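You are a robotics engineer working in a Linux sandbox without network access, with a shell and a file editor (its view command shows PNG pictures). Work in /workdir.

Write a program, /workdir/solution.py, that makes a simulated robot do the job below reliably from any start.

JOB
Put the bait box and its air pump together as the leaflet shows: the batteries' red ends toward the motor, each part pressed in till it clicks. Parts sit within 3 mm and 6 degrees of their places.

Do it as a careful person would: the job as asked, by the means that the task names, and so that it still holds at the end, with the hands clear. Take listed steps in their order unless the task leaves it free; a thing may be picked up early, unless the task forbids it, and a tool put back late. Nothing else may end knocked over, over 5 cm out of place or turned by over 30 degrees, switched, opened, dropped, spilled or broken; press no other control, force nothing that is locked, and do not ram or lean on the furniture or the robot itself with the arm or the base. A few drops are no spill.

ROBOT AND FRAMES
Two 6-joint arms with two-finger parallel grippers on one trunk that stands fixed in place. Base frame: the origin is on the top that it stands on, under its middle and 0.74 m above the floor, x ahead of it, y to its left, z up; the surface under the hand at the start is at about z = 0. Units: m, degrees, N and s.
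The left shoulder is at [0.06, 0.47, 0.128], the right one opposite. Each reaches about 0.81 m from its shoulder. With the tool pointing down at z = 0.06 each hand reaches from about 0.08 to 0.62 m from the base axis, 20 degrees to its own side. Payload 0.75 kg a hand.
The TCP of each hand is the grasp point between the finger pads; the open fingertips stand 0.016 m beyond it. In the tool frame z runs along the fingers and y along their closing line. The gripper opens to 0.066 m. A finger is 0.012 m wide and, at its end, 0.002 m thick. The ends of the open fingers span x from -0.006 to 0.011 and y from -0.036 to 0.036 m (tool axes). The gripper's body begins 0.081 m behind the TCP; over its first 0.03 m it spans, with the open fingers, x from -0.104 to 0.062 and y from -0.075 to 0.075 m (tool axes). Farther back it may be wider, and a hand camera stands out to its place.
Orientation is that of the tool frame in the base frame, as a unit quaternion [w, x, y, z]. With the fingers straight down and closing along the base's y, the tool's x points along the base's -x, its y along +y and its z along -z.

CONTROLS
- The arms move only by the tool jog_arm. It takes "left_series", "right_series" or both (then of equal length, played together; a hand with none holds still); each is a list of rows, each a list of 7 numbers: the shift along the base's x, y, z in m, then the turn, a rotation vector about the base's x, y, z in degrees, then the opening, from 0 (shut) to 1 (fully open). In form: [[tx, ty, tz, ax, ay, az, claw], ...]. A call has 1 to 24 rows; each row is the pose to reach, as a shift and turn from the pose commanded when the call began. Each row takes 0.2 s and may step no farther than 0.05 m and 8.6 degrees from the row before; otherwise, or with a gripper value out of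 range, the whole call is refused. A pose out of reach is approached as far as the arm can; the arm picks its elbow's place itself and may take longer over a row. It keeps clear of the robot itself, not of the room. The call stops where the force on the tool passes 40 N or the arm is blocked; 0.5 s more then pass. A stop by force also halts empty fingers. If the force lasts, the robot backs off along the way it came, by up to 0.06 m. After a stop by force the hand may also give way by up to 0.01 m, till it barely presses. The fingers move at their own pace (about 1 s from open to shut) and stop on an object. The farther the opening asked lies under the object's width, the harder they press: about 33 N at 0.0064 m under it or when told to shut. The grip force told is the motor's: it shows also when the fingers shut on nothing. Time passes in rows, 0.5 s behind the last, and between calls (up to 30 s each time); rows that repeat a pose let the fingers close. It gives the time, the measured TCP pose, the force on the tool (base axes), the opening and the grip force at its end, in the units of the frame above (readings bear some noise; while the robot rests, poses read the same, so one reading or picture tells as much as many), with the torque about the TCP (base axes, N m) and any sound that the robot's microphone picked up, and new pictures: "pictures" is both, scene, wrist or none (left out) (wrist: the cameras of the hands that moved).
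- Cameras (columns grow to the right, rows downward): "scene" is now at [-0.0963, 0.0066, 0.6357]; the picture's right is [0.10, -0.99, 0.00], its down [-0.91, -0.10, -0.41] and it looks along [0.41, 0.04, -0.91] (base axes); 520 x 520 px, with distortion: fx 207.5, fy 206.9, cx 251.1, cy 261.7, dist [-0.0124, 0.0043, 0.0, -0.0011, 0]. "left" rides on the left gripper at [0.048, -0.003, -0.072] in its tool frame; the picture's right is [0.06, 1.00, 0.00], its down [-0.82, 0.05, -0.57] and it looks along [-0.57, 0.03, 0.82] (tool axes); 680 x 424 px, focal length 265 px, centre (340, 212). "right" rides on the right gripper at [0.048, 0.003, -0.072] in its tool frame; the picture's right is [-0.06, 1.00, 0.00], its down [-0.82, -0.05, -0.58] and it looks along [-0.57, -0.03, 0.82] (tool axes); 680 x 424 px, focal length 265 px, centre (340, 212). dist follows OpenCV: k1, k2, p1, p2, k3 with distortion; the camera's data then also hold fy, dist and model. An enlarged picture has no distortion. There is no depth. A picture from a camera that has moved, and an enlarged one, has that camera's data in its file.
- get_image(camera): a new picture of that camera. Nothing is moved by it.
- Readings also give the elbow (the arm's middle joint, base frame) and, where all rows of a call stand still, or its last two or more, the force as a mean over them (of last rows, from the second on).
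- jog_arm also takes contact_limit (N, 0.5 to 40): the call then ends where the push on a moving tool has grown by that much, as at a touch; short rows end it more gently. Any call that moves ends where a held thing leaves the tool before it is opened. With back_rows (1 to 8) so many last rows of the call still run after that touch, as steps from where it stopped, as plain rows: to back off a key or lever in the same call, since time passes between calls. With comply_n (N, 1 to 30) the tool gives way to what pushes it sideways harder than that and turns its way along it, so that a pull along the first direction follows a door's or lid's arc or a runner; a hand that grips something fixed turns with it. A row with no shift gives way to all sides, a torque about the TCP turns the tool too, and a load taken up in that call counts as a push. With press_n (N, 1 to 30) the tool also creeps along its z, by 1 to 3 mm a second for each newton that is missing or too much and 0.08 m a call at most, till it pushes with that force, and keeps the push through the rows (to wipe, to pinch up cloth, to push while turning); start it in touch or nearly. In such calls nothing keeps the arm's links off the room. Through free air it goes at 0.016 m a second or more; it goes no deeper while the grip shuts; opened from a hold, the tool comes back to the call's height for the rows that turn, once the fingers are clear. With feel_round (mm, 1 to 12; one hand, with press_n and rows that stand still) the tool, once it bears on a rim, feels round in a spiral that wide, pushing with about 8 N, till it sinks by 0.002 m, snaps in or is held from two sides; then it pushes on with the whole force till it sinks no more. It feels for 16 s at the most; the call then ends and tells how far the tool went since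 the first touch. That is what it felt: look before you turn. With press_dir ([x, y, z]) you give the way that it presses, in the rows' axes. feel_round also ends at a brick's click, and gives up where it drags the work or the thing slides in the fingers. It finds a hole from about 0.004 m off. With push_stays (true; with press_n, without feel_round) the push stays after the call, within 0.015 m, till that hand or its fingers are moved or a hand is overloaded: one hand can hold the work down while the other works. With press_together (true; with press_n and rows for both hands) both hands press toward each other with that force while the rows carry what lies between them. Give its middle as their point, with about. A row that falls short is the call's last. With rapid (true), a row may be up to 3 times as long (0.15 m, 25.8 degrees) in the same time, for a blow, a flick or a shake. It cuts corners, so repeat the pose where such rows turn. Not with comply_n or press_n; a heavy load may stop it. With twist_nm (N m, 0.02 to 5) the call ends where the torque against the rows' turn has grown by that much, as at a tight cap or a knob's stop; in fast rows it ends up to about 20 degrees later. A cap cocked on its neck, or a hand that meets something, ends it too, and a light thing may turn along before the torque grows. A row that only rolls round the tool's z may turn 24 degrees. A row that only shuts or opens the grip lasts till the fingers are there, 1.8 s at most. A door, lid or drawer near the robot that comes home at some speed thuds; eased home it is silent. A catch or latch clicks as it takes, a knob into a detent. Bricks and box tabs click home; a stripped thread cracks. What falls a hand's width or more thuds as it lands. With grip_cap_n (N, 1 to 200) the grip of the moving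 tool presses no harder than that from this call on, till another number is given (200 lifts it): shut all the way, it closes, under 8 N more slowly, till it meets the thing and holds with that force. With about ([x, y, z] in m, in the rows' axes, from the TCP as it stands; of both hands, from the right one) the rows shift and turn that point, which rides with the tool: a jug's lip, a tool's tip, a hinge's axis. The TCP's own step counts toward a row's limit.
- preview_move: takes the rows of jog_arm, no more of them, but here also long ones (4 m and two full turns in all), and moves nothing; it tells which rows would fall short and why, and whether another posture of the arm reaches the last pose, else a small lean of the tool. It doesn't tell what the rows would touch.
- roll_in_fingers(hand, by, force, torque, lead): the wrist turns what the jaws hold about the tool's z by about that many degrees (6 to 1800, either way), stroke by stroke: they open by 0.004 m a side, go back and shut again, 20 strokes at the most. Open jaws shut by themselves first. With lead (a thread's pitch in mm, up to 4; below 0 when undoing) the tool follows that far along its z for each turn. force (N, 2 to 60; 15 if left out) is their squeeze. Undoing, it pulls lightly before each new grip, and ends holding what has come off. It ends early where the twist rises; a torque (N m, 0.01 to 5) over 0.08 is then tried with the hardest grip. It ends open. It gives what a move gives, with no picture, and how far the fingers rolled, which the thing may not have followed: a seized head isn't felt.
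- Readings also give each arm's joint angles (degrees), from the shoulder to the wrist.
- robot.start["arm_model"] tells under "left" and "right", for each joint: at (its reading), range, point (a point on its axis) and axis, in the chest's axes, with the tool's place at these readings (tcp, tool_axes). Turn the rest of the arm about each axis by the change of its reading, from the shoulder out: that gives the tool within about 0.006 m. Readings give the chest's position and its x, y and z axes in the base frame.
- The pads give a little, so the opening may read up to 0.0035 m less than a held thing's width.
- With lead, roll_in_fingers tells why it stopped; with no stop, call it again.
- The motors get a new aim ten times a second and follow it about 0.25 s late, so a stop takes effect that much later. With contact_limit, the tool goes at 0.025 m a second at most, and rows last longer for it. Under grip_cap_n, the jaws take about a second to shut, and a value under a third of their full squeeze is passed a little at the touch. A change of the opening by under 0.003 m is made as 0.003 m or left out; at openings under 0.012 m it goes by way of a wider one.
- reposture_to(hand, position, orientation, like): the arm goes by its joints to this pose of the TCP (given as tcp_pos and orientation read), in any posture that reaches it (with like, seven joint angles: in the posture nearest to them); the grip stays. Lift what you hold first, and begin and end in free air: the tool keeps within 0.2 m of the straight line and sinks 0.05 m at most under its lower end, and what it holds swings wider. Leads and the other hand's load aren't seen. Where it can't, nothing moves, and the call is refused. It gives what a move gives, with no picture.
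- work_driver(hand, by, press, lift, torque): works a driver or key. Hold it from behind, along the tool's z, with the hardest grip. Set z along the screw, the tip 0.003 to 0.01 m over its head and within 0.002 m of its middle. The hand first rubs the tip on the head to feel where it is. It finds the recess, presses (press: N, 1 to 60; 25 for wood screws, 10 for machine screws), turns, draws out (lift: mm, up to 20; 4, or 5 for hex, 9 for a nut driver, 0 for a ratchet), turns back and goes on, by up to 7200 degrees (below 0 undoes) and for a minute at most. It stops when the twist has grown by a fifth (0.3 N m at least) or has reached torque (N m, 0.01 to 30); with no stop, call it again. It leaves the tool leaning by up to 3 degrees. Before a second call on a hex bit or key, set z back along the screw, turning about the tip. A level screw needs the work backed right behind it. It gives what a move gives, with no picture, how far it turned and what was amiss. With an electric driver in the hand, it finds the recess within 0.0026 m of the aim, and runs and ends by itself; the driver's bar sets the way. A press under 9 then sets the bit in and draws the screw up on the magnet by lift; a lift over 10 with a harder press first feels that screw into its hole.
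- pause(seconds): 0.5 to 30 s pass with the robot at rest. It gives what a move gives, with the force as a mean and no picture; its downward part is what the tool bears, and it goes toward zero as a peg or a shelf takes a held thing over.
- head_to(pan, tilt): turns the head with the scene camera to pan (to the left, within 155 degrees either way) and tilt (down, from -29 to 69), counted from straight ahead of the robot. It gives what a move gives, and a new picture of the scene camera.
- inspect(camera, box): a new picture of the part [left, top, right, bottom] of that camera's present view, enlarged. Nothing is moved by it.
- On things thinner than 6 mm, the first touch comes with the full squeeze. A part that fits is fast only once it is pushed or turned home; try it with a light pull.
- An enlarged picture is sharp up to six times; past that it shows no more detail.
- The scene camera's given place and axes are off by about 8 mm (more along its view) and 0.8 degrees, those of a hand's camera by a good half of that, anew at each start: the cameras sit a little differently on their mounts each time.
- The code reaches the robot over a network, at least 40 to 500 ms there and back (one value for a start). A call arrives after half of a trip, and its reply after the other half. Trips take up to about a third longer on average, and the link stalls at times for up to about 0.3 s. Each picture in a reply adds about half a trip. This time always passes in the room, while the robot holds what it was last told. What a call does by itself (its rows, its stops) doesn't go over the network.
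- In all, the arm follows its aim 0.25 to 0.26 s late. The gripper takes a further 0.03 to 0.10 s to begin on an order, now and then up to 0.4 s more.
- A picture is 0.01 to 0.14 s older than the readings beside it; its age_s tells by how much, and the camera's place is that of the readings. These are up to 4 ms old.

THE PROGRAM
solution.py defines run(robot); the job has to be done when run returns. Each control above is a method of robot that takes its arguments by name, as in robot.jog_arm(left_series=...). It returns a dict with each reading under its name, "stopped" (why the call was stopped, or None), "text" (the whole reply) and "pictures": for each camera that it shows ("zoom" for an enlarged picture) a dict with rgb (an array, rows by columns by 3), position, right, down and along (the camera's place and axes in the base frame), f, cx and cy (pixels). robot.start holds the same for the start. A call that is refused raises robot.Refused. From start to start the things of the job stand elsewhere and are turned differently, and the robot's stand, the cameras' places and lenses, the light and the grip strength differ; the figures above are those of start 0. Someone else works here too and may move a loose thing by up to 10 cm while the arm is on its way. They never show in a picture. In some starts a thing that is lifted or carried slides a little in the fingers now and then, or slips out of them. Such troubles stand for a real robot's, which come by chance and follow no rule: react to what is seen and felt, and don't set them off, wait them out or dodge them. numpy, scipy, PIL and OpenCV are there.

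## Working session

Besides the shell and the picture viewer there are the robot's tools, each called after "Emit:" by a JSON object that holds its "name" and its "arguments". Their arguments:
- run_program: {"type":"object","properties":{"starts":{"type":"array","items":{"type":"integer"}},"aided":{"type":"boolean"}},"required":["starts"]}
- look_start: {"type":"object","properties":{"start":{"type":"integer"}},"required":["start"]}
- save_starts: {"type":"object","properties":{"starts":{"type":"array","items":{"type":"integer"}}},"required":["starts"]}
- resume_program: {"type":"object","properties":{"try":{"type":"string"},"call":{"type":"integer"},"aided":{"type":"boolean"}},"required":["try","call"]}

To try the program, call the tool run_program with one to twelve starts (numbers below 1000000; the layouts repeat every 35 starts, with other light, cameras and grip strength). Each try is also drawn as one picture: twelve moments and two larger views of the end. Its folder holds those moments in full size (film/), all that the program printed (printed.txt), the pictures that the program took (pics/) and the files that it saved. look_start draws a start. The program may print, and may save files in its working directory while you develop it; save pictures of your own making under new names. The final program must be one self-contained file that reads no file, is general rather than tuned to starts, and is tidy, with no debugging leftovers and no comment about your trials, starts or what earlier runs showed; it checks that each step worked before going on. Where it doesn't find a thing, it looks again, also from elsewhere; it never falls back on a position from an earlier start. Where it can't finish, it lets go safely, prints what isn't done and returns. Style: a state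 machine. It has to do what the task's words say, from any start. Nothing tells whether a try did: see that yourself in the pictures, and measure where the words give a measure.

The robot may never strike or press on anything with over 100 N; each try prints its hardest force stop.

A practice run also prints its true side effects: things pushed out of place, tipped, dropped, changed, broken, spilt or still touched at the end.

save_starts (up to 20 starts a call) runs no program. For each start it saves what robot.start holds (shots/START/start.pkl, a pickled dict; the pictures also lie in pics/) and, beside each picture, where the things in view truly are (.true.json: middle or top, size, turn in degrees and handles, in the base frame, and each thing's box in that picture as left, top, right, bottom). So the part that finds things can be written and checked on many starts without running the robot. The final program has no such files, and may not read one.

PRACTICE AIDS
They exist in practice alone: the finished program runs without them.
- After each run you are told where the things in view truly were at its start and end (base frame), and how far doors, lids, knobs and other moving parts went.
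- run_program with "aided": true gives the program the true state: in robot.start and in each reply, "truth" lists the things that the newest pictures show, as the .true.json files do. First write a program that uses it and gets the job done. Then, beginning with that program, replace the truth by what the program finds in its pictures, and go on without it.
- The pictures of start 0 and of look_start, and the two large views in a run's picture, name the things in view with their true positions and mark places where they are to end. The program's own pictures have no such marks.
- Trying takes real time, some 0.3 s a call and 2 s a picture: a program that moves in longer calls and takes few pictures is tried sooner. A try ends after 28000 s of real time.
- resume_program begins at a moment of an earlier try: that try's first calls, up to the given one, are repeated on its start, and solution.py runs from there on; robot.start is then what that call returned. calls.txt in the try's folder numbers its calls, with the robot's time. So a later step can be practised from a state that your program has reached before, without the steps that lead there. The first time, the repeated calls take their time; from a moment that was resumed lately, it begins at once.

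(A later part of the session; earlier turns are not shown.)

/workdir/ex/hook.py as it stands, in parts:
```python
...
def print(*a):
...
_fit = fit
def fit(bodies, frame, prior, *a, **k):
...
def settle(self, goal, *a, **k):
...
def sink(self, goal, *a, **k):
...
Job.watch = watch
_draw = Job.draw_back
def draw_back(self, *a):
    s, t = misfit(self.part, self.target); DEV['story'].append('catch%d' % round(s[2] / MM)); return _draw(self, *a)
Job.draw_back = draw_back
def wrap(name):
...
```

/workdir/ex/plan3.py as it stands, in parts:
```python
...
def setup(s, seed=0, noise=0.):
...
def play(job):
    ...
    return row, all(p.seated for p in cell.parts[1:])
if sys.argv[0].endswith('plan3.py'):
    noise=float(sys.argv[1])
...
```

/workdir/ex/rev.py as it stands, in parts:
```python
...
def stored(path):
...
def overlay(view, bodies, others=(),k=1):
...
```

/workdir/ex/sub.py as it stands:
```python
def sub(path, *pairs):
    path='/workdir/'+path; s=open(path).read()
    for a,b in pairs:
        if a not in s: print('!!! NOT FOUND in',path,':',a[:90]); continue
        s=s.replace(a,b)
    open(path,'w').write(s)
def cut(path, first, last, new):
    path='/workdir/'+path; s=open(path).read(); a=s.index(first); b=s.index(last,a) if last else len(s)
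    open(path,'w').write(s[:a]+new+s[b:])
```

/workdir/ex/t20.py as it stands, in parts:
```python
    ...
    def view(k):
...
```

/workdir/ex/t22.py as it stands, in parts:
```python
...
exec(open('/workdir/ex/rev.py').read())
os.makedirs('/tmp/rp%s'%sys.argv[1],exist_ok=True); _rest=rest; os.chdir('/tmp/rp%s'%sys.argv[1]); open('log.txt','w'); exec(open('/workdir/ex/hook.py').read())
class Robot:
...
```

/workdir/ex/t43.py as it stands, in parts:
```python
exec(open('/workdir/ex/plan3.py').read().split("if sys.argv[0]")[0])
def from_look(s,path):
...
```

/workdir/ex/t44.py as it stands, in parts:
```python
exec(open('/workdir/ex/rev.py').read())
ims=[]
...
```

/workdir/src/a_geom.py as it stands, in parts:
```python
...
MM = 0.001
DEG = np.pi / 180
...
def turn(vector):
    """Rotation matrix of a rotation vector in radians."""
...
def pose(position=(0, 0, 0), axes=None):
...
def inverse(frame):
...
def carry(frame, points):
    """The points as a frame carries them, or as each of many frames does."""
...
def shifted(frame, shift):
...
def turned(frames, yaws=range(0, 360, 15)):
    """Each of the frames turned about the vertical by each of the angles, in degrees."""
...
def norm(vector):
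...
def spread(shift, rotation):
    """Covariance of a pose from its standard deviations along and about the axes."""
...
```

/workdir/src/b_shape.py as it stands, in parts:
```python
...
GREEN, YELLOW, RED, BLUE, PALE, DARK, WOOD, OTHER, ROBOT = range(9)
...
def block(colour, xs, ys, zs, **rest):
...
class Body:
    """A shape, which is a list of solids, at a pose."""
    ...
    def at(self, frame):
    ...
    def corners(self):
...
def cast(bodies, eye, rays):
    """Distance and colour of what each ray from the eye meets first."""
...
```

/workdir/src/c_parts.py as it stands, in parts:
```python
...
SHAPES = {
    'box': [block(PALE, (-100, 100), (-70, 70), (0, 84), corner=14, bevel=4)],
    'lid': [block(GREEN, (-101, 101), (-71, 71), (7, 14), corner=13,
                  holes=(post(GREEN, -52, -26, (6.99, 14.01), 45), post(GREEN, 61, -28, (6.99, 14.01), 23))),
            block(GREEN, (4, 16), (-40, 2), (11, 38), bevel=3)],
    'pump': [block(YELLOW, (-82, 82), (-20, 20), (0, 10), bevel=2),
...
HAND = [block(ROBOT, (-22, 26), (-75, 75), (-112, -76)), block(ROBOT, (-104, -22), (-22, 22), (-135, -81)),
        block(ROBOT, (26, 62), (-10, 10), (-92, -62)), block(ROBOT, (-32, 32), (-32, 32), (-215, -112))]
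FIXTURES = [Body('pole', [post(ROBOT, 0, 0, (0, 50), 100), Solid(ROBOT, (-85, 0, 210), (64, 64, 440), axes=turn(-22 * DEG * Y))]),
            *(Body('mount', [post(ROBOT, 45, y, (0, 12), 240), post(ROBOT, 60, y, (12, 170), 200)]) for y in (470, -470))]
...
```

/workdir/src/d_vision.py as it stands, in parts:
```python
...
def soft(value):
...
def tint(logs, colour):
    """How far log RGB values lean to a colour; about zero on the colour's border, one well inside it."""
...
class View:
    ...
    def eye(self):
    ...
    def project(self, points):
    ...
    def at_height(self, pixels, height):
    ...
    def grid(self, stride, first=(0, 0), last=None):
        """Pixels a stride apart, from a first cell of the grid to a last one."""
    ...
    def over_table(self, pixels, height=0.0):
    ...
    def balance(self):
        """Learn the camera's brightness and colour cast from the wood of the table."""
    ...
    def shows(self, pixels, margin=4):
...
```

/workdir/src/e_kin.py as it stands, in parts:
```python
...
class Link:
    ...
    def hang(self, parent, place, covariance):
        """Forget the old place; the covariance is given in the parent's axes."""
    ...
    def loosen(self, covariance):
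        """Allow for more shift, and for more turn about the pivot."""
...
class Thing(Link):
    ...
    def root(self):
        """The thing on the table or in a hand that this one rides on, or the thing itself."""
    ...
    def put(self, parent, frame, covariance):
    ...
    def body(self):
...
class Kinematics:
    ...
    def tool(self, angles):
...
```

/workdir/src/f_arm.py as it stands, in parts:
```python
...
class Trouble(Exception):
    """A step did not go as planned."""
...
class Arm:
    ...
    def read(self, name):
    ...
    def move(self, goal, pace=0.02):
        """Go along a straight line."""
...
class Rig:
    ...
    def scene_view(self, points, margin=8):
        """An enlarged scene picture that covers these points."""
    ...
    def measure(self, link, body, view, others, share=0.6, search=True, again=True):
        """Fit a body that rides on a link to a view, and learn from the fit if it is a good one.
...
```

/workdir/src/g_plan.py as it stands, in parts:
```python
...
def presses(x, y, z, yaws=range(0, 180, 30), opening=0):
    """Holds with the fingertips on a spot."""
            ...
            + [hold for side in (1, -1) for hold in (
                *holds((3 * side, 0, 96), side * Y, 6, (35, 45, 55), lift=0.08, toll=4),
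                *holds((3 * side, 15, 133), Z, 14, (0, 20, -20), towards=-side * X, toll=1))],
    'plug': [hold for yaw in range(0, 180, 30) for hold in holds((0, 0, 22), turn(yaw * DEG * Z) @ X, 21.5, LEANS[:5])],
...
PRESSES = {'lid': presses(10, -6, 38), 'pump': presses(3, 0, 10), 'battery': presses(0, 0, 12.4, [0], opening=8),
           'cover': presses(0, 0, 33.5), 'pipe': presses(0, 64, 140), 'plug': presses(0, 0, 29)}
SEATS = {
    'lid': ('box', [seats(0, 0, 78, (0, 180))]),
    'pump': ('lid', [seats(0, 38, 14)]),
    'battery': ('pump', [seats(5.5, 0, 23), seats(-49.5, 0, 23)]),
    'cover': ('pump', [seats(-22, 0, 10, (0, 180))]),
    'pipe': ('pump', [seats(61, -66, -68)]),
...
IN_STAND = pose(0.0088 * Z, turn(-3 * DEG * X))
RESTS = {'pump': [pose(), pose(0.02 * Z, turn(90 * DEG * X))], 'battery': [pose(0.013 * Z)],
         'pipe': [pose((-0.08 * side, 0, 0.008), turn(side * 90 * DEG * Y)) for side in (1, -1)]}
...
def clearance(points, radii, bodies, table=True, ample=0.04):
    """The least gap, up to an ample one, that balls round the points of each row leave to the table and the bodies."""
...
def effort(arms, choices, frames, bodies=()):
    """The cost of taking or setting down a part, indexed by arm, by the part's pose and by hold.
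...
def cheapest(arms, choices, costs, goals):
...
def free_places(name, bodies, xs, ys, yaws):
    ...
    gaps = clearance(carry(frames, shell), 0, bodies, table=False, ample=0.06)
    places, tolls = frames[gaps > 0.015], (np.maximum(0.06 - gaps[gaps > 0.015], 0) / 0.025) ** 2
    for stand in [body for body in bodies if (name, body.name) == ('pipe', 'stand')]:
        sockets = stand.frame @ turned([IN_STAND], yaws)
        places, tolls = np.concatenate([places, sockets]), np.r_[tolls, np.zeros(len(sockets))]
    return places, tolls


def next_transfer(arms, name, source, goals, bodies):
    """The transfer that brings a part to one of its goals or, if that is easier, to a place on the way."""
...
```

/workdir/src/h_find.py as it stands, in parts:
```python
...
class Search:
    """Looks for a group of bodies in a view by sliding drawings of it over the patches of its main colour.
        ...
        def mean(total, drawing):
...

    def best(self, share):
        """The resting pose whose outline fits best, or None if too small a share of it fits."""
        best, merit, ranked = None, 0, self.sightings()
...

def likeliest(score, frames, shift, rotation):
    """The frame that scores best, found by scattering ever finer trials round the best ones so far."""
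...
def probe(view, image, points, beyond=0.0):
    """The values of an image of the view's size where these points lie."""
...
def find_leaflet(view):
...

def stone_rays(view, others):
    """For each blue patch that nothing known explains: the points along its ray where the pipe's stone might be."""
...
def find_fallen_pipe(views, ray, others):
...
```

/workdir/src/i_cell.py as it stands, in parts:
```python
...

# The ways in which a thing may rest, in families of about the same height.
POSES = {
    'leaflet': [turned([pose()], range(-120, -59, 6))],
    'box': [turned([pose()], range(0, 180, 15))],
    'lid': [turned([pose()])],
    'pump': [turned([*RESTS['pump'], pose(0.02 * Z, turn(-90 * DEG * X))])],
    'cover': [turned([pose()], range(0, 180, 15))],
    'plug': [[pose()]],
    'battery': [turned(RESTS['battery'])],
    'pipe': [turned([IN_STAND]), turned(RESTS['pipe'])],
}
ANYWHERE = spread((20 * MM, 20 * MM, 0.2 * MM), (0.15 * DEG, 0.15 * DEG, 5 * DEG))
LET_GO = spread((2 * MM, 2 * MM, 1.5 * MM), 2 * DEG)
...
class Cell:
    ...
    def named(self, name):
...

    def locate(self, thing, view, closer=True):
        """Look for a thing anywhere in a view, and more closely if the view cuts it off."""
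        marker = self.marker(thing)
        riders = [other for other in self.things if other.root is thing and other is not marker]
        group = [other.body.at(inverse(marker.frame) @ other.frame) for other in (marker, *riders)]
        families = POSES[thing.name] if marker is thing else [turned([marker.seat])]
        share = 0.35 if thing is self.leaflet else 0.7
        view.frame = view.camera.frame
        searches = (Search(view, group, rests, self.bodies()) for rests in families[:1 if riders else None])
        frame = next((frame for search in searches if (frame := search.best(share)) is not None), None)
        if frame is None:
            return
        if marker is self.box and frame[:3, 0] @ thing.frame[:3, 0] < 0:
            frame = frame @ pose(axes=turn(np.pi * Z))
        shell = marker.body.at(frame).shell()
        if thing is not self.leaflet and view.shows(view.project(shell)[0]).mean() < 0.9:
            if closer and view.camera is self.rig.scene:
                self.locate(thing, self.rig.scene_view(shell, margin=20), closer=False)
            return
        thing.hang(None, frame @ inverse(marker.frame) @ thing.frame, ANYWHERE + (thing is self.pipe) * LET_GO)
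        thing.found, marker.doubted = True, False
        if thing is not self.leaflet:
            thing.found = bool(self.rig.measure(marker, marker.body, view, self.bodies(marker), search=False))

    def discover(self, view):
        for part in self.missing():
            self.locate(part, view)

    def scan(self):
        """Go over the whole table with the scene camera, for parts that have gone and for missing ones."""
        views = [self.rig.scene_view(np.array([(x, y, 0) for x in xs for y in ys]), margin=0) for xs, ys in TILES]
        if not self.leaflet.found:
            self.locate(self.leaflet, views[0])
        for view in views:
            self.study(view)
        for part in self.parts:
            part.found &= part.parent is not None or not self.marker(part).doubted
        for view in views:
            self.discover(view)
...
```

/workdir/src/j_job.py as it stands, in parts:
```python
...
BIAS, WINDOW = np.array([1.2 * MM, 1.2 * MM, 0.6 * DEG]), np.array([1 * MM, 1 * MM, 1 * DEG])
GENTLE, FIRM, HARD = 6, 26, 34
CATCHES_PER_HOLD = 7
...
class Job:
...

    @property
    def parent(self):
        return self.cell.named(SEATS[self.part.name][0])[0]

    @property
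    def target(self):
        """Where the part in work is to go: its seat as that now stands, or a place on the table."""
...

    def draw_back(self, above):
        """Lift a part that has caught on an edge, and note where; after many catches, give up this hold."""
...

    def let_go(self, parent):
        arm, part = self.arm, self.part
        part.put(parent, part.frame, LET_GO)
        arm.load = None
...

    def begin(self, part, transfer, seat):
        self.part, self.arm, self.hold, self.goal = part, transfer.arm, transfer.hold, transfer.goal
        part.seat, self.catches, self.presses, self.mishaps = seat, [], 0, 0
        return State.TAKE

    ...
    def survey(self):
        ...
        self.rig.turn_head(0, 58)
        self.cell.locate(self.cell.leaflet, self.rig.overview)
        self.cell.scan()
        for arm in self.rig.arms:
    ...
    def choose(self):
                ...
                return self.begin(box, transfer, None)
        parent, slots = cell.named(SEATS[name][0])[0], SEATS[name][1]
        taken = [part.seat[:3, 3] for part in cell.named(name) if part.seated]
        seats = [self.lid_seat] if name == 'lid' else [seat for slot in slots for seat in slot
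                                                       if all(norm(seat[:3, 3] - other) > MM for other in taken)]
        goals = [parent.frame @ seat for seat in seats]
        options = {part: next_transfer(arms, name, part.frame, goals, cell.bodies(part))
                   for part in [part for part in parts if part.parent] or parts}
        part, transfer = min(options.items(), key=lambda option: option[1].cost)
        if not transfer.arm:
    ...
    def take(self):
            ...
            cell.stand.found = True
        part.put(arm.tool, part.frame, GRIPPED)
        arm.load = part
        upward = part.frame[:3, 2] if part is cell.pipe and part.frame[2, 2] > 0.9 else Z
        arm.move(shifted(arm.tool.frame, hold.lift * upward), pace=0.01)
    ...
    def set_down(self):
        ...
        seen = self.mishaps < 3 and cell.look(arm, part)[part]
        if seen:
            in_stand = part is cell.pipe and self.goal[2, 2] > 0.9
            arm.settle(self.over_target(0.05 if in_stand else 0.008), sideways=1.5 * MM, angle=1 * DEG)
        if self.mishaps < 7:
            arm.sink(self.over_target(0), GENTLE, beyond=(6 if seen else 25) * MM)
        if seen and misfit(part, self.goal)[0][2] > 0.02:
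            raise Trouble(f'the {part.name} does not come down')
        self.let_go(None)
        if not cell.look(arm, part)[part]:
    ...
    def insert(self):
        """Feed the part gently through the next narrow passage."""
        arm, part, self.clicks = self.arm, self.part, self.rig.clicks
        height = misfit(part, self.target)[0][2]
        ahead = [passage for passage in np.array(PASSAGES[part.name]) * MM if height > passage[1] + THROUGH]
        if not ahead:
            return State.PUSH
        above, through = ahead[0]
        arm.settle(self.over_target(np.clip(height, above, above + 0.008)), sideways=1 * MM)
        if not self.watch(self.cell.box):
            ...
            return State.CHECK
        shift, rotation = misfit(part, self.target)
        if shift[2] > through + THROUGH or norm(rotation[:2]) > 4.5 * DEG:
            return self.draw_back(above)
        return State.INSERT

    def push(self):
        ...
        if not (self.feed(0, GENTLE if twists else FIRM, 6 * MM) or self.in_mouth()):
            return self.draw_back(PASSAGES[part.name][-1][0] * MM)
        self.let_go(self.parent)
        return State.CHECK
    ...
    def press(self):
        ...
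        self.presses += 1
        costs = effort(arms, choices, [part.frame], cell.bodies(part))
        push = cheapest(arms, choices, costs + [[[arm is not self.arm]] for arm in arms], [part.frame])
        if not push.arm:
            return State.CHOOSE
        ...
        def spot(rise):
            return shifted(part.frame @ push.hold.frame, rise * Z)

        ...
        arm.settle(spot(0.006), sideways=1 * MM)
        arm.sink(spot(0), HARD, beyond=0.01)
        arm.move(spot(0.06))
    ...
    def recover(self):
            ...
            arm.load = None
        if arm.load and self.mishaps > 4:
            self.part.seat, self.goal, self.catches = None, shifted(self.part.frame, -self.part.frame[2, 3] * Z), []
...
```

View /workdir/v/a.png

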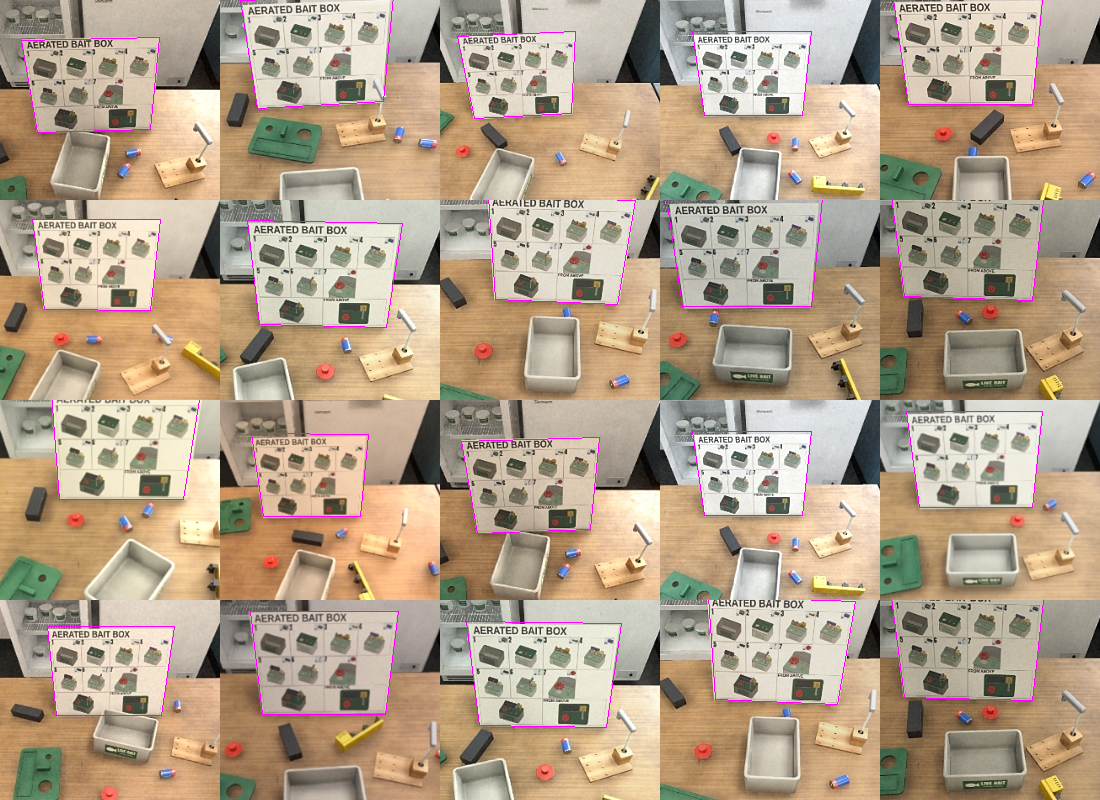

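```bash
cd /workdir && cat > ex/t45.py <<'EOF'
exec(open('/workdir/ex/rev.py').read())
def load(p):
    v,B,o=stored(p); v.balance()
    v.robot=[Body(n,HAND if n=='hand' else [block(ROBOT,(-45,45),(-45,45),(-40,335))],f) for n,f in o['robot']]
    return v,[b for b in B if b.name!='pipe']+FIXTURES,o
d=sys.argv[1]; scene,B,_=load('runs/%s/o%03d.pkl'%(d,int(sys.argv[2]))); ims=[]; seen=set()
for n in range(int(sys.argv[3]),int(sys.argv[4])):
    try: v,B,o=load('runs/%s/o%03d.pkl'%(d,n))
    except FileNotFoundError: continue
    key=tuple(v.eye.round(2))
    if o['cam']=='scene' or key in seen: continue
    seen.add(key); t0=time.time(); rays=stone_rays(v,B); R=[find_fallen_pipe([v,scene],r,B) for r in rays]
    print(n,o['cam'],len(rays),[None if f is None else (np.round(carry(f,(0,.0325,.07))/MM),f[2,:3].round(2)) for f in R],'%.1fs'%(time.time()-t0))
    im=overlay(v,[Body('pipe',SHAPES['pipe'],f) for f in R if f is not None],B); cv2.putText(im,str(n),(5,20),0,.7,(255,255,0),2); ims.append(cv2.resize(im,(510,318)))
while len(ims)%3: ims.append(0*ims[0])
cv2.imwrite('v/a.png',np.vstack([np.hstack(ims[k:k+3]) for k in range(0,len(ims),3)])[...,::-1])
EOF
python3 ex/t45.py 018_start17 132 129 175
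```

```text
129 right 1 [(array([ 174., -160.,   66.]), array([ 0.  , -0.01, -1.  ]))] 0.6s
136 left 0 [] 0.1s
138 left 0 [] 0.1s
140 left 0 [] 0.0s
142 left 0 [] 0.1s
144 left 1 [(array([ 174., -160.,   67.]), array([ 0.  , -0.02, -1.  ]))] 0.6s
146 left 1 [None] 0.6s
148 left 0 [] 0.0s
150 right 0 [] 0.1s
152 right 1 [(array([ 174., -159.,   68.]), array([-0.01,  0.  , -1.  ]))] 0.5s
154 right 0 [] 0.0s
156 right 0 [] 0.1s
158 right 1 [(array([ 174., -159.,   67.]), array([-0., -0., -1.]))] 0.7s
160 right 0 [] 0.1s
162 right 0 [] 0.0s
173 left 0 [] 0.1s
```

View /workdir/v/a.png

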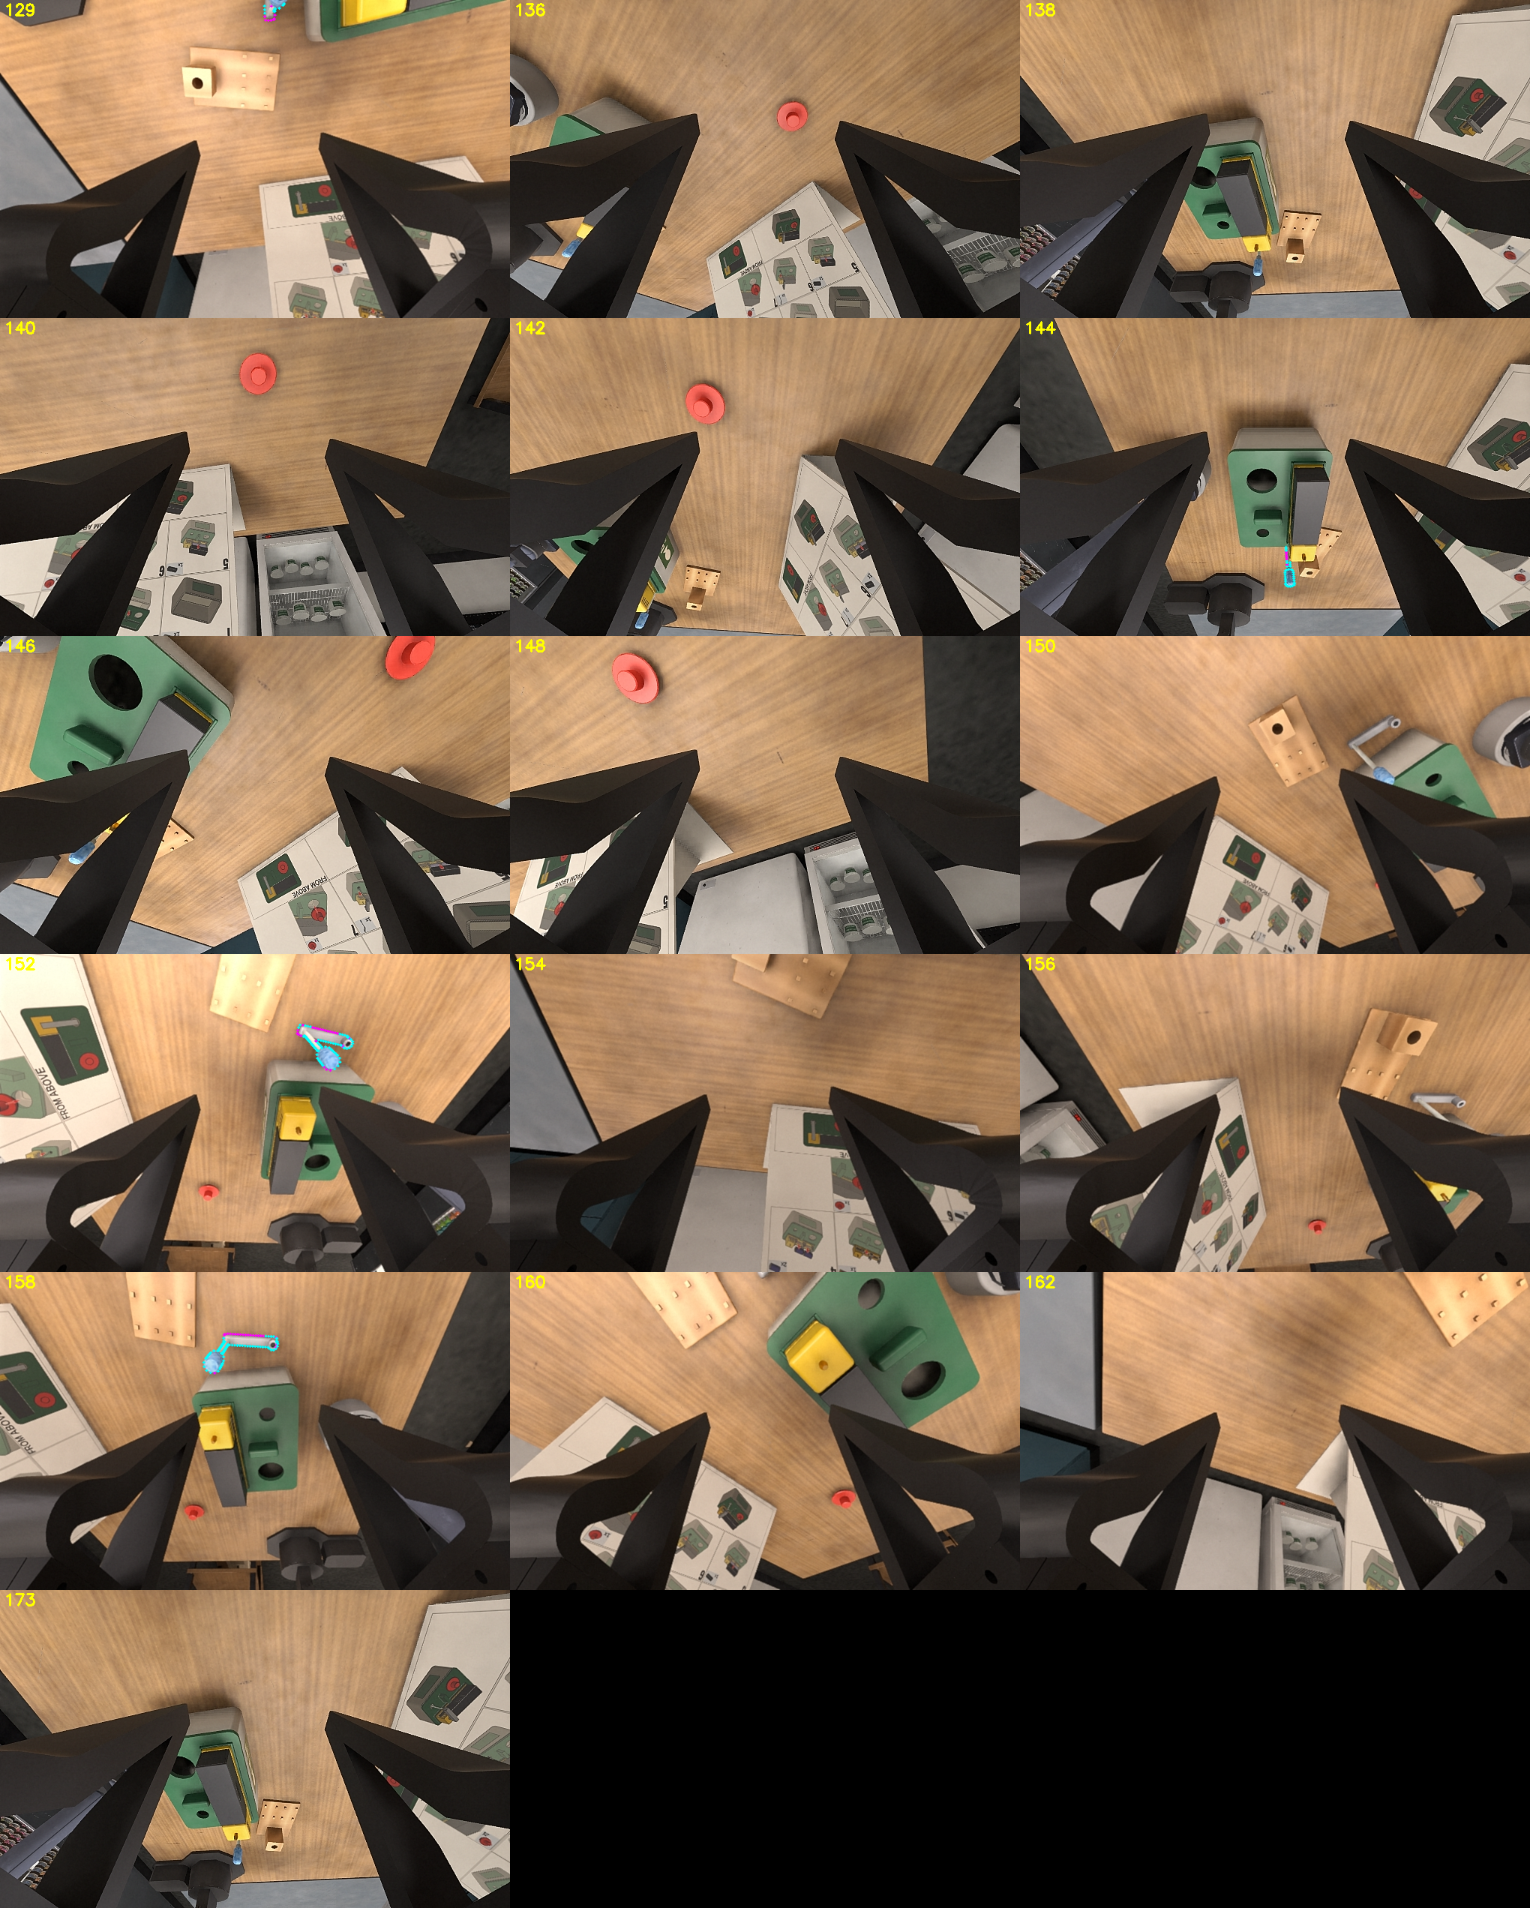

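```bash
cd /workdir && python3 - <<'EOF'
import sys; sys.path.insert(0,'/workdir/ex')
from sub import *
cut('src/h_find.py','def stone_rays(',None,'''def blue_rays(view):
    """For each of the largest blue patches: the points along its ray where the pipe's stone might be."""
    blue = (tint(view.logs, BLUE) > 0) & view.over_table(view.grid(1))
    stats, middles = (table[1:] for table in cv2.connectedComponentsWithStats(np.uint8(blue))[2:])
    heights = np.arange(0.005, 0.17, 0.002)[:, None]
    return [view.at_height(middles[k], heights) for k in np.argsort(-stats[:, 4])[:3] if stats[k, 4] > 60]


def near_pale(view, depth, others):
    """An image that is one on pale pixels and fades beside them; one half where other things could be the cause."""
    rays = view.rays(view.grid(4))
    colours = cast([*others, *view.robot], view.eye, rays.reshape(-1, 3))[1].reshape(rays.shape[:2])
    unknown = cv2.dilate(np.uint8(np.isin(colours, [PALE, DARK, ROBOT])), None, iterations=2)
    unknown = (cv2.resize(unknown, view.rgb.shape[1::-1]) > 0) | ~view.over_table(view.grid(1))
    gaps = cv2.distanceTransform(np.uint8((tint(view.logs, PALE) < 0.3) | unknown), cv2.DIST_L2, 3)
    return np.where(unknown, 0.5, np.exp(-gaps * depth / view.focal / 0.012))


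def find_fallen_pipe(views, ray, others):
    """The pipe in any attitude: its stone is where the ray looks blue in the second view, the rest on pale pixels."""
    blue = probe(views[1], cv2.GaussianBlur(soft(2 * tint(views[1].logs, BLUE)), (0, 0), 4), ray)
    if blue.max() < 0.3:
        return None
    stone = ray[blue.argmax()]
    images = [near_pale(view, view.project(stone)[1], others) for view in views]
    spine = np.array([*((0, 0, z) for z in range(25, 120, 15)), *((0, y, 121) for y in range(0, 70, 8)), (0, 66, 105)])

    def score(frames):
        points = carry(frames, spine * MM)
        seen = sum(probe(view, image, points, 0.5) for view, image in zip(views, images))
        return (seen + 100 * np.minimum(points[..., 2], 0)).mean(-1) - (norm(frames[:, :3, 3] - stone) / 0.03) ** 2

    frames = np.array([pose(stone, axes) for axes in Rotation.random(20000, 0).as_matrix()])
    middle = likeliest(score, frames, 3 * MM, 6 * DEG) @ pose((0, 0.02, 0.088))
    mount = pose((0, -0.02, -0.1))
    prior = np.linalg.inv(spread(4 * MM, 5 * DEG))
    result = fit([Body('pipe', SHAPES['pipe'], middle @ mount)], middle, prior, views, others)
    return result.frame @ mount if result.share > 0.65 and result.length > 0.3 else None
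''')
sub('src/h_find.py',('''    def best(self, share):
        """The resting pose whose outline fits best, or None if too small a share of it fits."""''','''    def best(self, share=0.7):
        """The resting pose whose outline fits best, or None if too small a share of it fits."""'''))
cut('src/i_cell.py','# The ways in which','ANYWHERE =','''POSES = {
    'box': turned([pose()], range(0, 180, 15)),
    'lid': turned([pose()]),
    'pump': turned([*RESTS['pump'], pose(0.02 * Z, turn(-90 * DEG * X))]),
    'cover': turned([pose()], range(0, 180, 15)),
    'plug': [pose()],
    'battery': turned(RESTS['battery']),
    'pipe': turned([IN_STAND]),
}
''')
cut('src/i_cell.py','    def locate(self','    def scan(self','''    def locate(self, thing, view, closer=True):
        """Look for a thing anywhere in a view, and more closely if the view cuts it off."""
        marker = self.marker(thing)
        riders = [other for other in self.things if other.root is thing and other is not marker]
        group = [other.body.at(inverse(marker.frame) @ other.frame) for other in (marker, *riders)]
        view.frame = view.camera.frame
        frame = Search(view, group, POSES[thing.name] if marker is thing else turned([marker.seat]), self.bodies()).best()
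        if frame is None:
            return
        shell = marker.body.at(frame).shell()
        if view.shows(view.project(shell)[0]).mean() < 0.9:
            if closer and view.camera is self.rig.scene:
                self.locate(thing, self.rig.scene_view(shell, margin=20), closer=False)
            return
        if marker is self.box and frame[:3, 0] @ thing.frame[:3, 0] < 0:
            frame = frame @ pose(axes=turn(np.pi * Z))
        thing.hang(None, frame @ inverse(marker.frame) @ thing.frame, ANYWHERE + (thing is self.pipe) * LET_GO)
        thing.found, marker.doubted = True, False
        thing.found = bool(self.rig.measure(marker, marker.body, view, self.bodies(marker), search=False))

    def locate_fallen_pipe(self, view):
        """Look for the pipe in any attitude, in a hand's view and from above at once."""
        pipe = self.pipe
        for ray in blue_rays(view):
            views = [view, self.rig.scene_view(ray, margin=45)]
            if (frame := find_fallen_pipe(views, ray, self.bodies())) is not None:
                pipe.hang(None, frame, ASTRAY)
                verdicts = [self.rig.measure(pipe, pipe.body, view, self.bodies(), search=False) for view in views]
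                pipe.found, pipe.doubted = any(verdicts), False
                return

    def discover(self, view):
        for part in self.missing():
            self.locate(part, view)
        if not self.pipe.root.found and self.stand.parent is None and view.camera is not self.rig.scene:
            self.locate_fallen_pipe(view)

''')
sub('src/i_cell.py',("""        if not self.leaflet.found:
            self.locate(self.leaflet, views[0])
""",""))
sub('src/j_job.py',("""        self.cell.locate(self.cell.leaflet, self.rig.overview)
""","""        self.cell.leaflet.put(None, find_leaflet(self.rig.overview), spread(0, 0))
        self.cell.leaflet.found = True
"""))
EOF
sed -i 's/stone_rays(v,B)/blue_rays(v)/' ex/t45.py; python3 ex/t45.py 018_start17 132 129 175;  grep -n "look.*scene\|^==" runs/017_start5/log.txt | tail -75 | head -24 | cut -c1-100
```

```text
129 right 1 [(array([ 174., -160.,   66.]), array([ 0.  , -0.01, -1.  ]))] 0.7s
136 left 0 [] 0.1s
138 left 1 [(array([ 174., -160.,   68.]), array([ 0.  , -0.01, -1.  ]))] 0.7s
140 left 0 [] 0.1s
142 left 1 [(array([ 175., -160.,   65.]), array([ 0.  , -0.01, -1.  ]))] 0.6s
144 left 1 [(array([ 236., -177.,   68.]), array([-0.  ,  0.02, -1.  ]))] 0.7s
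146 left 1 [None] 0.1s
148 left 0 [] 0.1s
150 right 1 [(array([ 172., -159.,   69.]), array([-0., -0., -1.]))] 0.7s
152 right 1 [(array([ 174., -159.,   68.]), array([-0.01,  0.  , -1.  ]))] 0.7s
154 right 0 [] 0.1s
156 right 0 [] 0.1s
158 right 1 [(array([ 174., -159.,   67.]), array([-0., -0., -1.]))] 0.7s
160 right 0 [] 0.1s
162 right 0 [] 0.1s
173 left 1 [(array([ 231., -181.,   67.]), array([-0.  , -0.03, -1.  ]))] 0.8s
305:== INSERT cover right call 353 t 439 dodge [0. 0. 0.]
307:  look 88 scene: box 0.98/268 d4.7,0.0 x1; lid 0.99/805 d2.1,0.0 x0; pump 0.97/358 d0.4,0.0 x0; 
311:  look 90 scene: box 0.98/280 d4.6,0.0 x1; lid 0.99/757 d2.0,0.1 x0; pump 0.97/364 d0.5,0.0 x0; 
326:  look 93 scene: box 0.97/271 d4.7,0.0 x1; lid 1.00/735 d2.0,0.0 x0; pump 0.95/329 d1.3,0.0 x0; 
346:== CHECK cover right call 404 t 482 dodge 
348:  look 97 scene: box 1.00/283 d4.5,0.0 x1; lid 0.99/805 d2.1,0.0 x0; pump 0.96/345 d0.8,0.3 x5; 
351:== CHOOSE cover right call 406 t 482 dodge 
352:== TAKE pipe right call 406 t 482 dodge 
359:== CARRY pipe right call 419 t 496 dodge 
360:== INSERT pipe right call 422 t 504 dodge [0. 0. 0.]
362:  look 102 scene: box 0.96/269 d4.4,0.0 x1; lid 0.99/724 d2.2,0.1 x0; pump 0.96/258 d0.1,0.0 x0;
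366:  look 104 scene: box 0.97/272 d4.3,0.0 x1; lid 1.00/695 d2.2,0.1 x1; pump 0.96/258 d0.3,0.0 x0;
382:  look 107 scene: box 0.98/272 d4.1,0.0 x1; lid 0.99/621 d2.0,0.1 x0; pump 0.94/224 d0.4,0.0 x0;
408:== RECOVER pipe right call 471 t 544 dodge 
409:== CARRY pipe right call 472 t 546 dodge 
410:== SEARCH pipe right call 472 t 546 dodge 
415:== RECOVER pipe right call 474 t 548 dodge 
416:== SEARCH pipe right call 476 t 551 dodge 
421:  look 113 scene: plug 1.00/208 d2.9,0.0 x1
422:  look 114 scene: plug 1.00/208 d2.8,0.0 x1
423:  look 115 scene: 
425:  look 116 scene: lid 0.98/840 d1.6,0.1 x0
427:  look 117 scene: 
429:  look 118 scene: 
```

```bash
cd /workdir && python3 - <<'EOF'
import sys; sys.path.insert(0,'/workdir/ex')
from sub import *
sub('src/h_find.py',("np.isin(colours, [PALE, DARK, ROBOT])), None, iterations=2)","np.isin(colours, [PALE, DARK, WOOD, ROBOT])), None, iterations=2)"),("result.share > 0.65 and","result.share > 0.75 and"))
sub('ex/t45.py',("d=sys.argv[1];","_fit=fit\ndef fit(*a,**k):\n    r=_fit(*a,**k); print('   fit %.2f %.2f'%(r.share,r.length),end=' '); return r\nd=sys.argv[1];"),("    print(n,o['cam']","    if rays: print(n,o['cam']"))
EOF
python3 ex/t45.py 018_start17 132 129 175; python3 ex/t45.py 017_start5 115 110 175;
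```

```text
   fit 0.79 0.43 129 right 1 [(array([ 174., -160.,   66.]), array([ 0.  , -0.01, -1.  ]))] 0.6s
   fit 0.86 0.49 138 left 1 [(array([ 174., -160.,   68.]), array([ 0.  , -0.01, -1.  ]))] 0.6s
   fit 0.38 0.16 142 left 1 [None] 0.7s
   fit 0.26 0.22 144 left 1 [None] 0.7s
146 left 1 [None] 0.1s
   fit 0.77 0.64 150 right 1 [(array([ 172., -159.,   68.]), array([-0.,  0., -1.]))] 0.6s
   fit 0.83 0.73 152 right 1 [(array([ 174., -159.,   68.]), array([-0.01,  0.  , -1.  ]))] 0.6s
   fit 0.81 0.72 158 right 1 [(array([ 174., -159.,   67.]), array([-0., -0., -1.]))] 0.6s
   fit 0.88 0.50 173 left 1 [(array([ 174., -160.,   68.]), array([ 0.  , -0.01, -1.  ]))] 0.6s
   fit 0.90 0.64 134 right 1 [(array([ 494., -306.,    4.]), array([ 0.99, -0.11,  0.07]))] 0.6s
```

```bash
cd /workdir && python3 - <<'EOF'
import sys; sys.path.insert(0,'/workdir/ex')
from sub import *
sub('src/h_find.py',("result.share > 0.75 and","result.share > 0.72 and"))
sub('src/g_plan.py',("""    places, tolls = frames[gaps > 0.015], (np.maximum(0.06 - gaps[gaps > 0.015], 0) / 0.025) ** 2
    for stand in [body for body in bodies if (name, body.name) == ('pipe', 'stand')]:
        sockets = stand.frame @ turned([IN_STAND], yaws)
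        places, tolls = np.concatenate([places, sockets]), np.r_[tolls, np.zeros(len(sockets))]
    return places, tolls
""","""    return frames[gaps > 0.015], ((0.06 - gaps[gaps > 0.015]) / 0.025) ** 2
"""),
("6, (35, 45, 55), lift=0.08, toll=4),","6, (35, 45, 55, 90, 125, 135, 145), lift=0.08, toll=2),"),
("Z, 14, (0, 20, -20), towards","Z, 14, (0, 20, -20, 45, -45), towards"),
("presses(0, 64, 140)","presses(0, 66, 140)"))
sub('src/j_job.py',
("GENTLE, FIRM, HARD = 6, 26, 34","GENTLE, FIRM = 6, 34"),
("arm.sink(spot(0), HARD, beyond=0.01)","arm.sink(spot(0), FIRM, beyond=0.01)"),
("""        costs = effort(arms, choices, [part.frame], cell.bodies(part))
        push = cheapest(arms, choices, costs + [[[arm is not self.arm]] for arm in arms], [part.frame])
""","""        costs = effort(arms, choices, [self.target], cell.bodies(part))
        push = cheapest(arms, choices, costs + [[[arm is not self.arm]] for arm in arms], [self.target])
"""),
("            return shifted(part.frame @ push.hold.frame, rise * Z)","            return shifted(self.target @ push.hold.frame, (self.height + rise) * Z)"),
("""    @property
    def real_hold(self):""","""    @property
    def height(self):
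        return misfit(self.part, self.target)[0][2]

    @property
    def real_hold(self):"""),
("""        if seen:
            in_stand = part is cell.pipe and self.goal[2, 2] > 0.9
            arm.settle(self.over_target(0.05 if in_stand else 0.008), sideways=1.5 * MM, angle=1 * DEG)
""","""        if seen:
            arm.settle(self.over_target(0.008), sideways=1.5 * MM, angle=1 * DEG)
"""),
("""        if seen and misfit(part, self.goal)[0][2] > 0.02:
            raise Trouble(f'the {part.name} does not come down')
""",""),
("""        height = misfit(part, self.target)[0][2]
        ahead = [passage for passage in np.array(PASSAGES[part.name]) * MM if height > passage[1] + THROUGH]
""","""        ahead = [passage for passage in np.array(PASSAGES[part.name]) * MM if self.height > passage[1] + THROUGH]
"""),
("np.clip(height, above, above + 0.008)","np.clip(self.height, above, above + 0.008)"),
("""        shift, rotation = misfit(part, self.target)
        if shift[2] > through + THROUGH or norm(rotation[:2]) > 4.5 * DEG:
            return self.draw_back(above)
        return State.INSERT
""","""        if self.height > through + THROUGH or norm(misfit(part, self.target)[1][:2]) > 4.5 * DEG:
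            self.note_catch()
            self.draw_back(above)
        return State.INSERT
"""),
("""            return self.draw_back(PASSAGES[part.name][-1][0] * MM)
""","""            self.note_catch()
            self.draw_back()
            return State.INSERT
"""),
("""        part.put(arm.tool, part.frame, GRIPPED)
        arm.load = part
""","""        in_seat = part.parent and part.seat is not None
        part.put(arm.tool, part.frame, GRIPPED)
        arm.load = part
        if in_seat:
            self.draw_back()
            return State.INSERT
"""),
("""        parent, slots = cell.named(SEATS[name][0])[0], SEATS[name][1]
        taken = [part.seat[:3, 3] for part in cell.named(name) if part.seated]
        seats = [self.lid_seat] if name == 'lid' else [seat for slot in slots for seat in slot
                                                       if all(norm(seat[:3, 3] - other) > MM for other in taken)]
        goals = [parent.frame @ seat for seat in seats]
        options = {part: next_transfer(arms, name, part.frame, goals, cell.bodies(part))
                   for part in [part for part in parts if part.parent] or parts}
""","""        parts = [part for part in parts if part.parent] or parts
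        seats = self.free_seats(parts[0])
        goals = [cell.named(SEATS[name][0])[0].frame @ seat for seat in seats]
        options = {part: next_transfer(arms, name, part.frame, goals, cell.bodies(part)) for part in parts}
"""),
("""    def begin(self, part, transfer, seat):""","""    def free_seats(self, part):
        \"\"\"The seats that a part may go to; one that already lies in a seat keeps it.\"\"\"
        if part.parent or part is self.cell.lid:
            return [part.seat if part.parent else self.lid_seat]
        taken = [other.seat[:3, 3] for other in self.cell.named(part.name) if other.seated]
        return [seat for slot in SEATS[part.name][1] for seat in slot if all(norm(seat[:3, 3] - spot) > MM for spot in taken)]

    def begin(self, part, transfer, seat):"""),
("""        if arm.load and self.mishaps > 4:""","""        if arm.load and self.rig.clicks > self.clicks:
            self.let_go(self.parent)
            return State.CHECK
        if arm.load and self.mishaps > 4:"""),
("""        part.seat, self.catches, self.presses, self.mishaps = seat, [], 0, 0
""","""        part.seat, self.catches, self.presses, self.mishaps, self.clicks = seat, [], 0, 0, self.rig.clicks
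"""),
("        arm, part, self.clicks = self.arm, self.part, self.rig.clicks\n","        arm, part = self.arm, self.part\n"),
)
cut('src/j_job.py','    def draw_back(','    def let_go(','''    def note_catch(self):
        """Keep in mind where the part has caught on an edge; after many catches, give up this hold."""
        shift, rotation = misfit(self.part, self.target)
        self.catches.append((*shift[:2], rotation[2]))
        self.trouble = f'the {self.part.name} caught on an edge'
        if len(self.catches) >= CATCHES_PER_HOLD:
            self.arm.shunned.append((self.target @ self.hold.frame, 3))
            raise Trouble(self.trouble)

    def draw_back(self, above=None):
        """Raise the part till all of it is over a passage, by default the last one."""
        above = above or PASSAGES[self.part.name][-1][0] * MM
        rise = max(above - self.height, 0) + 0.004 + 0.06 * norm(misfit(self.part, self.target)[1][:2])
        self.arm.move(shifted(self.arm.tool.frame, rise * Z), pace=0.005)
        self.part.loosen(SLIDING)

''')
sub('ex/hook.py',("_draw = Job.draw_back\ndef draw_back(","_draw = Job.note_catch\ndef note_catch("),("Job.draw_back = draw_back","Job.note_catch = note_catch"))
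EOF
cat > ex/t42.py <<'EOF'
exec(open('/workdir/ex/plan3.py').read().split("if sys.argv[0]")[0])
for s in map(int,sys.argv[1:]):
    job=setup(s); cell=job.cell; row,ok=play(job); print('%2d'%s,ok,' '.join(r for r in row if r[:3] in('pip','box')),end=' || '); rs=np.random.default_rng(s); out=[]
    for k in range(5):
        while True:
            R=[*RESTS['pipe'],pose((0,0,.14),turn(np.pi*Y)),None,None][k]
            if R is None:
                R=pose(axes=turn(np.r_[rs.normal(size=2)*.35,0]))@RESTS['pipe'][k%2]; R=shifted(R,-cell.pipe.body.at(R).corners()[:,2].min()*Z)
            c=cell.stand.frame[:3,3]+(cell.box.frame[:3,3]-cell.stand.frame[:3,3])*rs.uniform(0,.6)
            f=pose(c*[1,1,0]+np.r_[rs.normal(size=2)*0.05,0],turn(rs.uniform(0,6.28)*Z))@R
            if clearance(cell.pipe.body.at(f).shell()[None],0,cell.bodies(cell.pipe),table=False)[0]>0.003: break
        cell.pipe.put(None,f,spread(0,0)); cell.pipe.seated=False
        row,ok=play(job); out.append(('' if ok else 'FAIL(%d,%d) '%tuple(carry(f,(0,.02,.1))[:2]/MM))+' '.join(r[3:] for r in row[:4]))
    print(' | '.join(out),flush=True)
EOF
export OMP_NUM_THREADS=1 OPENBLAS_NUM_THREADS=1; (timeout 570 python3 ex/t42.py 0 1 2 3 4 5 6 7 8 9 10 11 12 > /tmp/p1.txt 2>&1 & timeout 570 python3 ex/t42.py 13 14 15 16 17 18 19 20 21 22 23 24 > /tmp/p2.txt 2>&1; wait); cat /tmp/p1.txt /tmp/p2.txt
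```

```text
 0 True pipR0:2 || FAIL(348,-118) R52~5 R52~5 R52~5 R52~5 | FAIL(352,-59) R22~11 R28~5 R28~5 R28~5 | R49~10 L40:11 | FAIL(311,-196) R33~5 R29~5 R28~5 R28~5 | R46~8 L40:11
 1 True pipR11:4 || R40:12 | FAIL(162,-135)  | FAIL(304,-185)  | FAIL(311,-162)  | R45~7 L40:12
 2 True pipR1:2 || R52~5 L40:12 | R29~5 R16:11 | R25~10 R16:11 | R21~8 R16:11 | FAIL(231,-124) 
 3 True pipR43:14 || R43:16 | R28~5 L16:10 | R49~10 L40:11 | R28~5 L16:10 | L38:7
 4 True boxL1~0(125,51) pipR1:1 || R52~5 L40:12 | FAIL(366,-130) R28~5 R28~5 R28~5 R28~5 | FAIL(266,-130)  | FAIL(274,-185)  | R53~4 L40:12
 5 True pipR0:1 || FAIL(249,-170)  | R19:13 | FAIL(314,-176)  | R30~5 R16:10 | FAIL(296,-273) 
 6 True pipR7:2 || R52~5 L40:11 | R28~5 R16:10 | R25~10 R16:10 | R18:10 | R53~4 L40:11
 7 True pipR3:1 || R52~5 L40:12 | R22~10 R16:10 | R22~10 R16:10 | R33~4 R16:10 | R45~6 L40:12
 8 True pipR3:1 || R40:11 | R18:10 | R25~10 R16:10 | R22~7 R16:10 | FAIL(530,-271) 
 9 True pipR4:2 || FAIL(313,-109) R53~5 R52~5 R52~5 R52~5 | R28~5 L18:10 | FAIL(525,-230) R49~10 R52~5 R52~5 R52~5 | R20~6 L18:10 | FAIL(264,-86) 
10 True pipR6:2 || FAIL(316,-161) R54~6 R52~5 R52~5 R52~5 | R20~7 R16:11 | R25~11 R16:11 | R22~11 R16:11 | FAIL(339,-96) R43~7 R52~5 R52~5 R52~5
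11 True pipR11:4 || R52~5 L40:11 | FAIL(209,-54)  | FAIL(260,-37)  | FAIL(277,-166)  | R53~4 L40:11
12 True boxR15~0(22,21) pipR1:2 || R52~5 L40:11 | FAIL(265,-136) R20~7 R28~5 R28~5 R28~5 | R46~11 R53~5 L40:11 | R15:7 | R52~4 L40:11
13 True pipR0:4 || FAIL(490,-228) R53~5 R52~5 R52~5 R52~5 | FAIL(288,-228) R28~5 R28~5 R28~5 R28~5 | FAIL(321,-102)  | FAIL(231,-219) R29~4 R28~5 R28~5 R28~5 | FAIL(295,-197) R52~3 R52~5 R52~5 R52~5
14 True pipR11:4 || R52~5 L40:12 | FAIL(358,-85)  | R46~10 L40:11 | FAIL(288,-90)  | R54~4 L40:12
15 True pipR3:2 || R45~7 L40:12 | R20~7 R16:10 | FAIL(217,-135)  | R30~4 R16:10 | R45~7 L40:12
16 True pipR2:1 || R53~5 L43:13 | R19:11 | R25~10 R16:10 | FAIL(268,-379)  | R60~6 L43:13
17 True pipR1:1 || FAIL(108,-229) R53~5 R53~5 R53~5 R53~5 | R16:11 | R25~11 R16:11 | R28~3 R16:11 | FAIL(254,-182) R42~7 L55~6 L52~5 L52~5
18 True boxL15~0(59,-6) pipR0:1 || R53~5 L40:11 | R28~5 R16:12 | FAIL(402,-131)  | R15:8 | FAIL(388,-289) 
19 True boxL0~0(160,69) pipR3:1 || R56~7 L40:11 | R18:14 | R49~11 L40:12 | R22~7 R16:12 | R56~5 L40:11
20 True pipR6:2 || R53~5 R40:11 | FAIL(226,-156)  | FAIL(238,-157)  | FAIL(165,-145)  | R45~6 R40:11
21 True pipR7:3 || R52~5 R40:11 | FAIL(419,-357)  | FAIL(355,-233)  | FAIL(434,-144)  | R44~8 R40:11
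22 True boxL1~0(97,-33) pipR6:2 || R52~5 L40:11 | R33~6 R16:10 | R46~10 L40:12 | R22~7 R16:10 | R56~4 L40:12
23 True pipR3:1 || R43:12 | R29~5 R16:10 | R25~10 R16:10 | R15:7 | R54~4 R40:11
24 True boxL1~0(42,-43) pipR4:3 || FAIL(202,-156) R52~5 R52~5 R52~5 R52~5 | R28~5 L19:10 | FAIL(254,-115)  | R21~7 L19:10 | FAIL(247,-105) R53~5 R52~5 R52~5 R52~5
```

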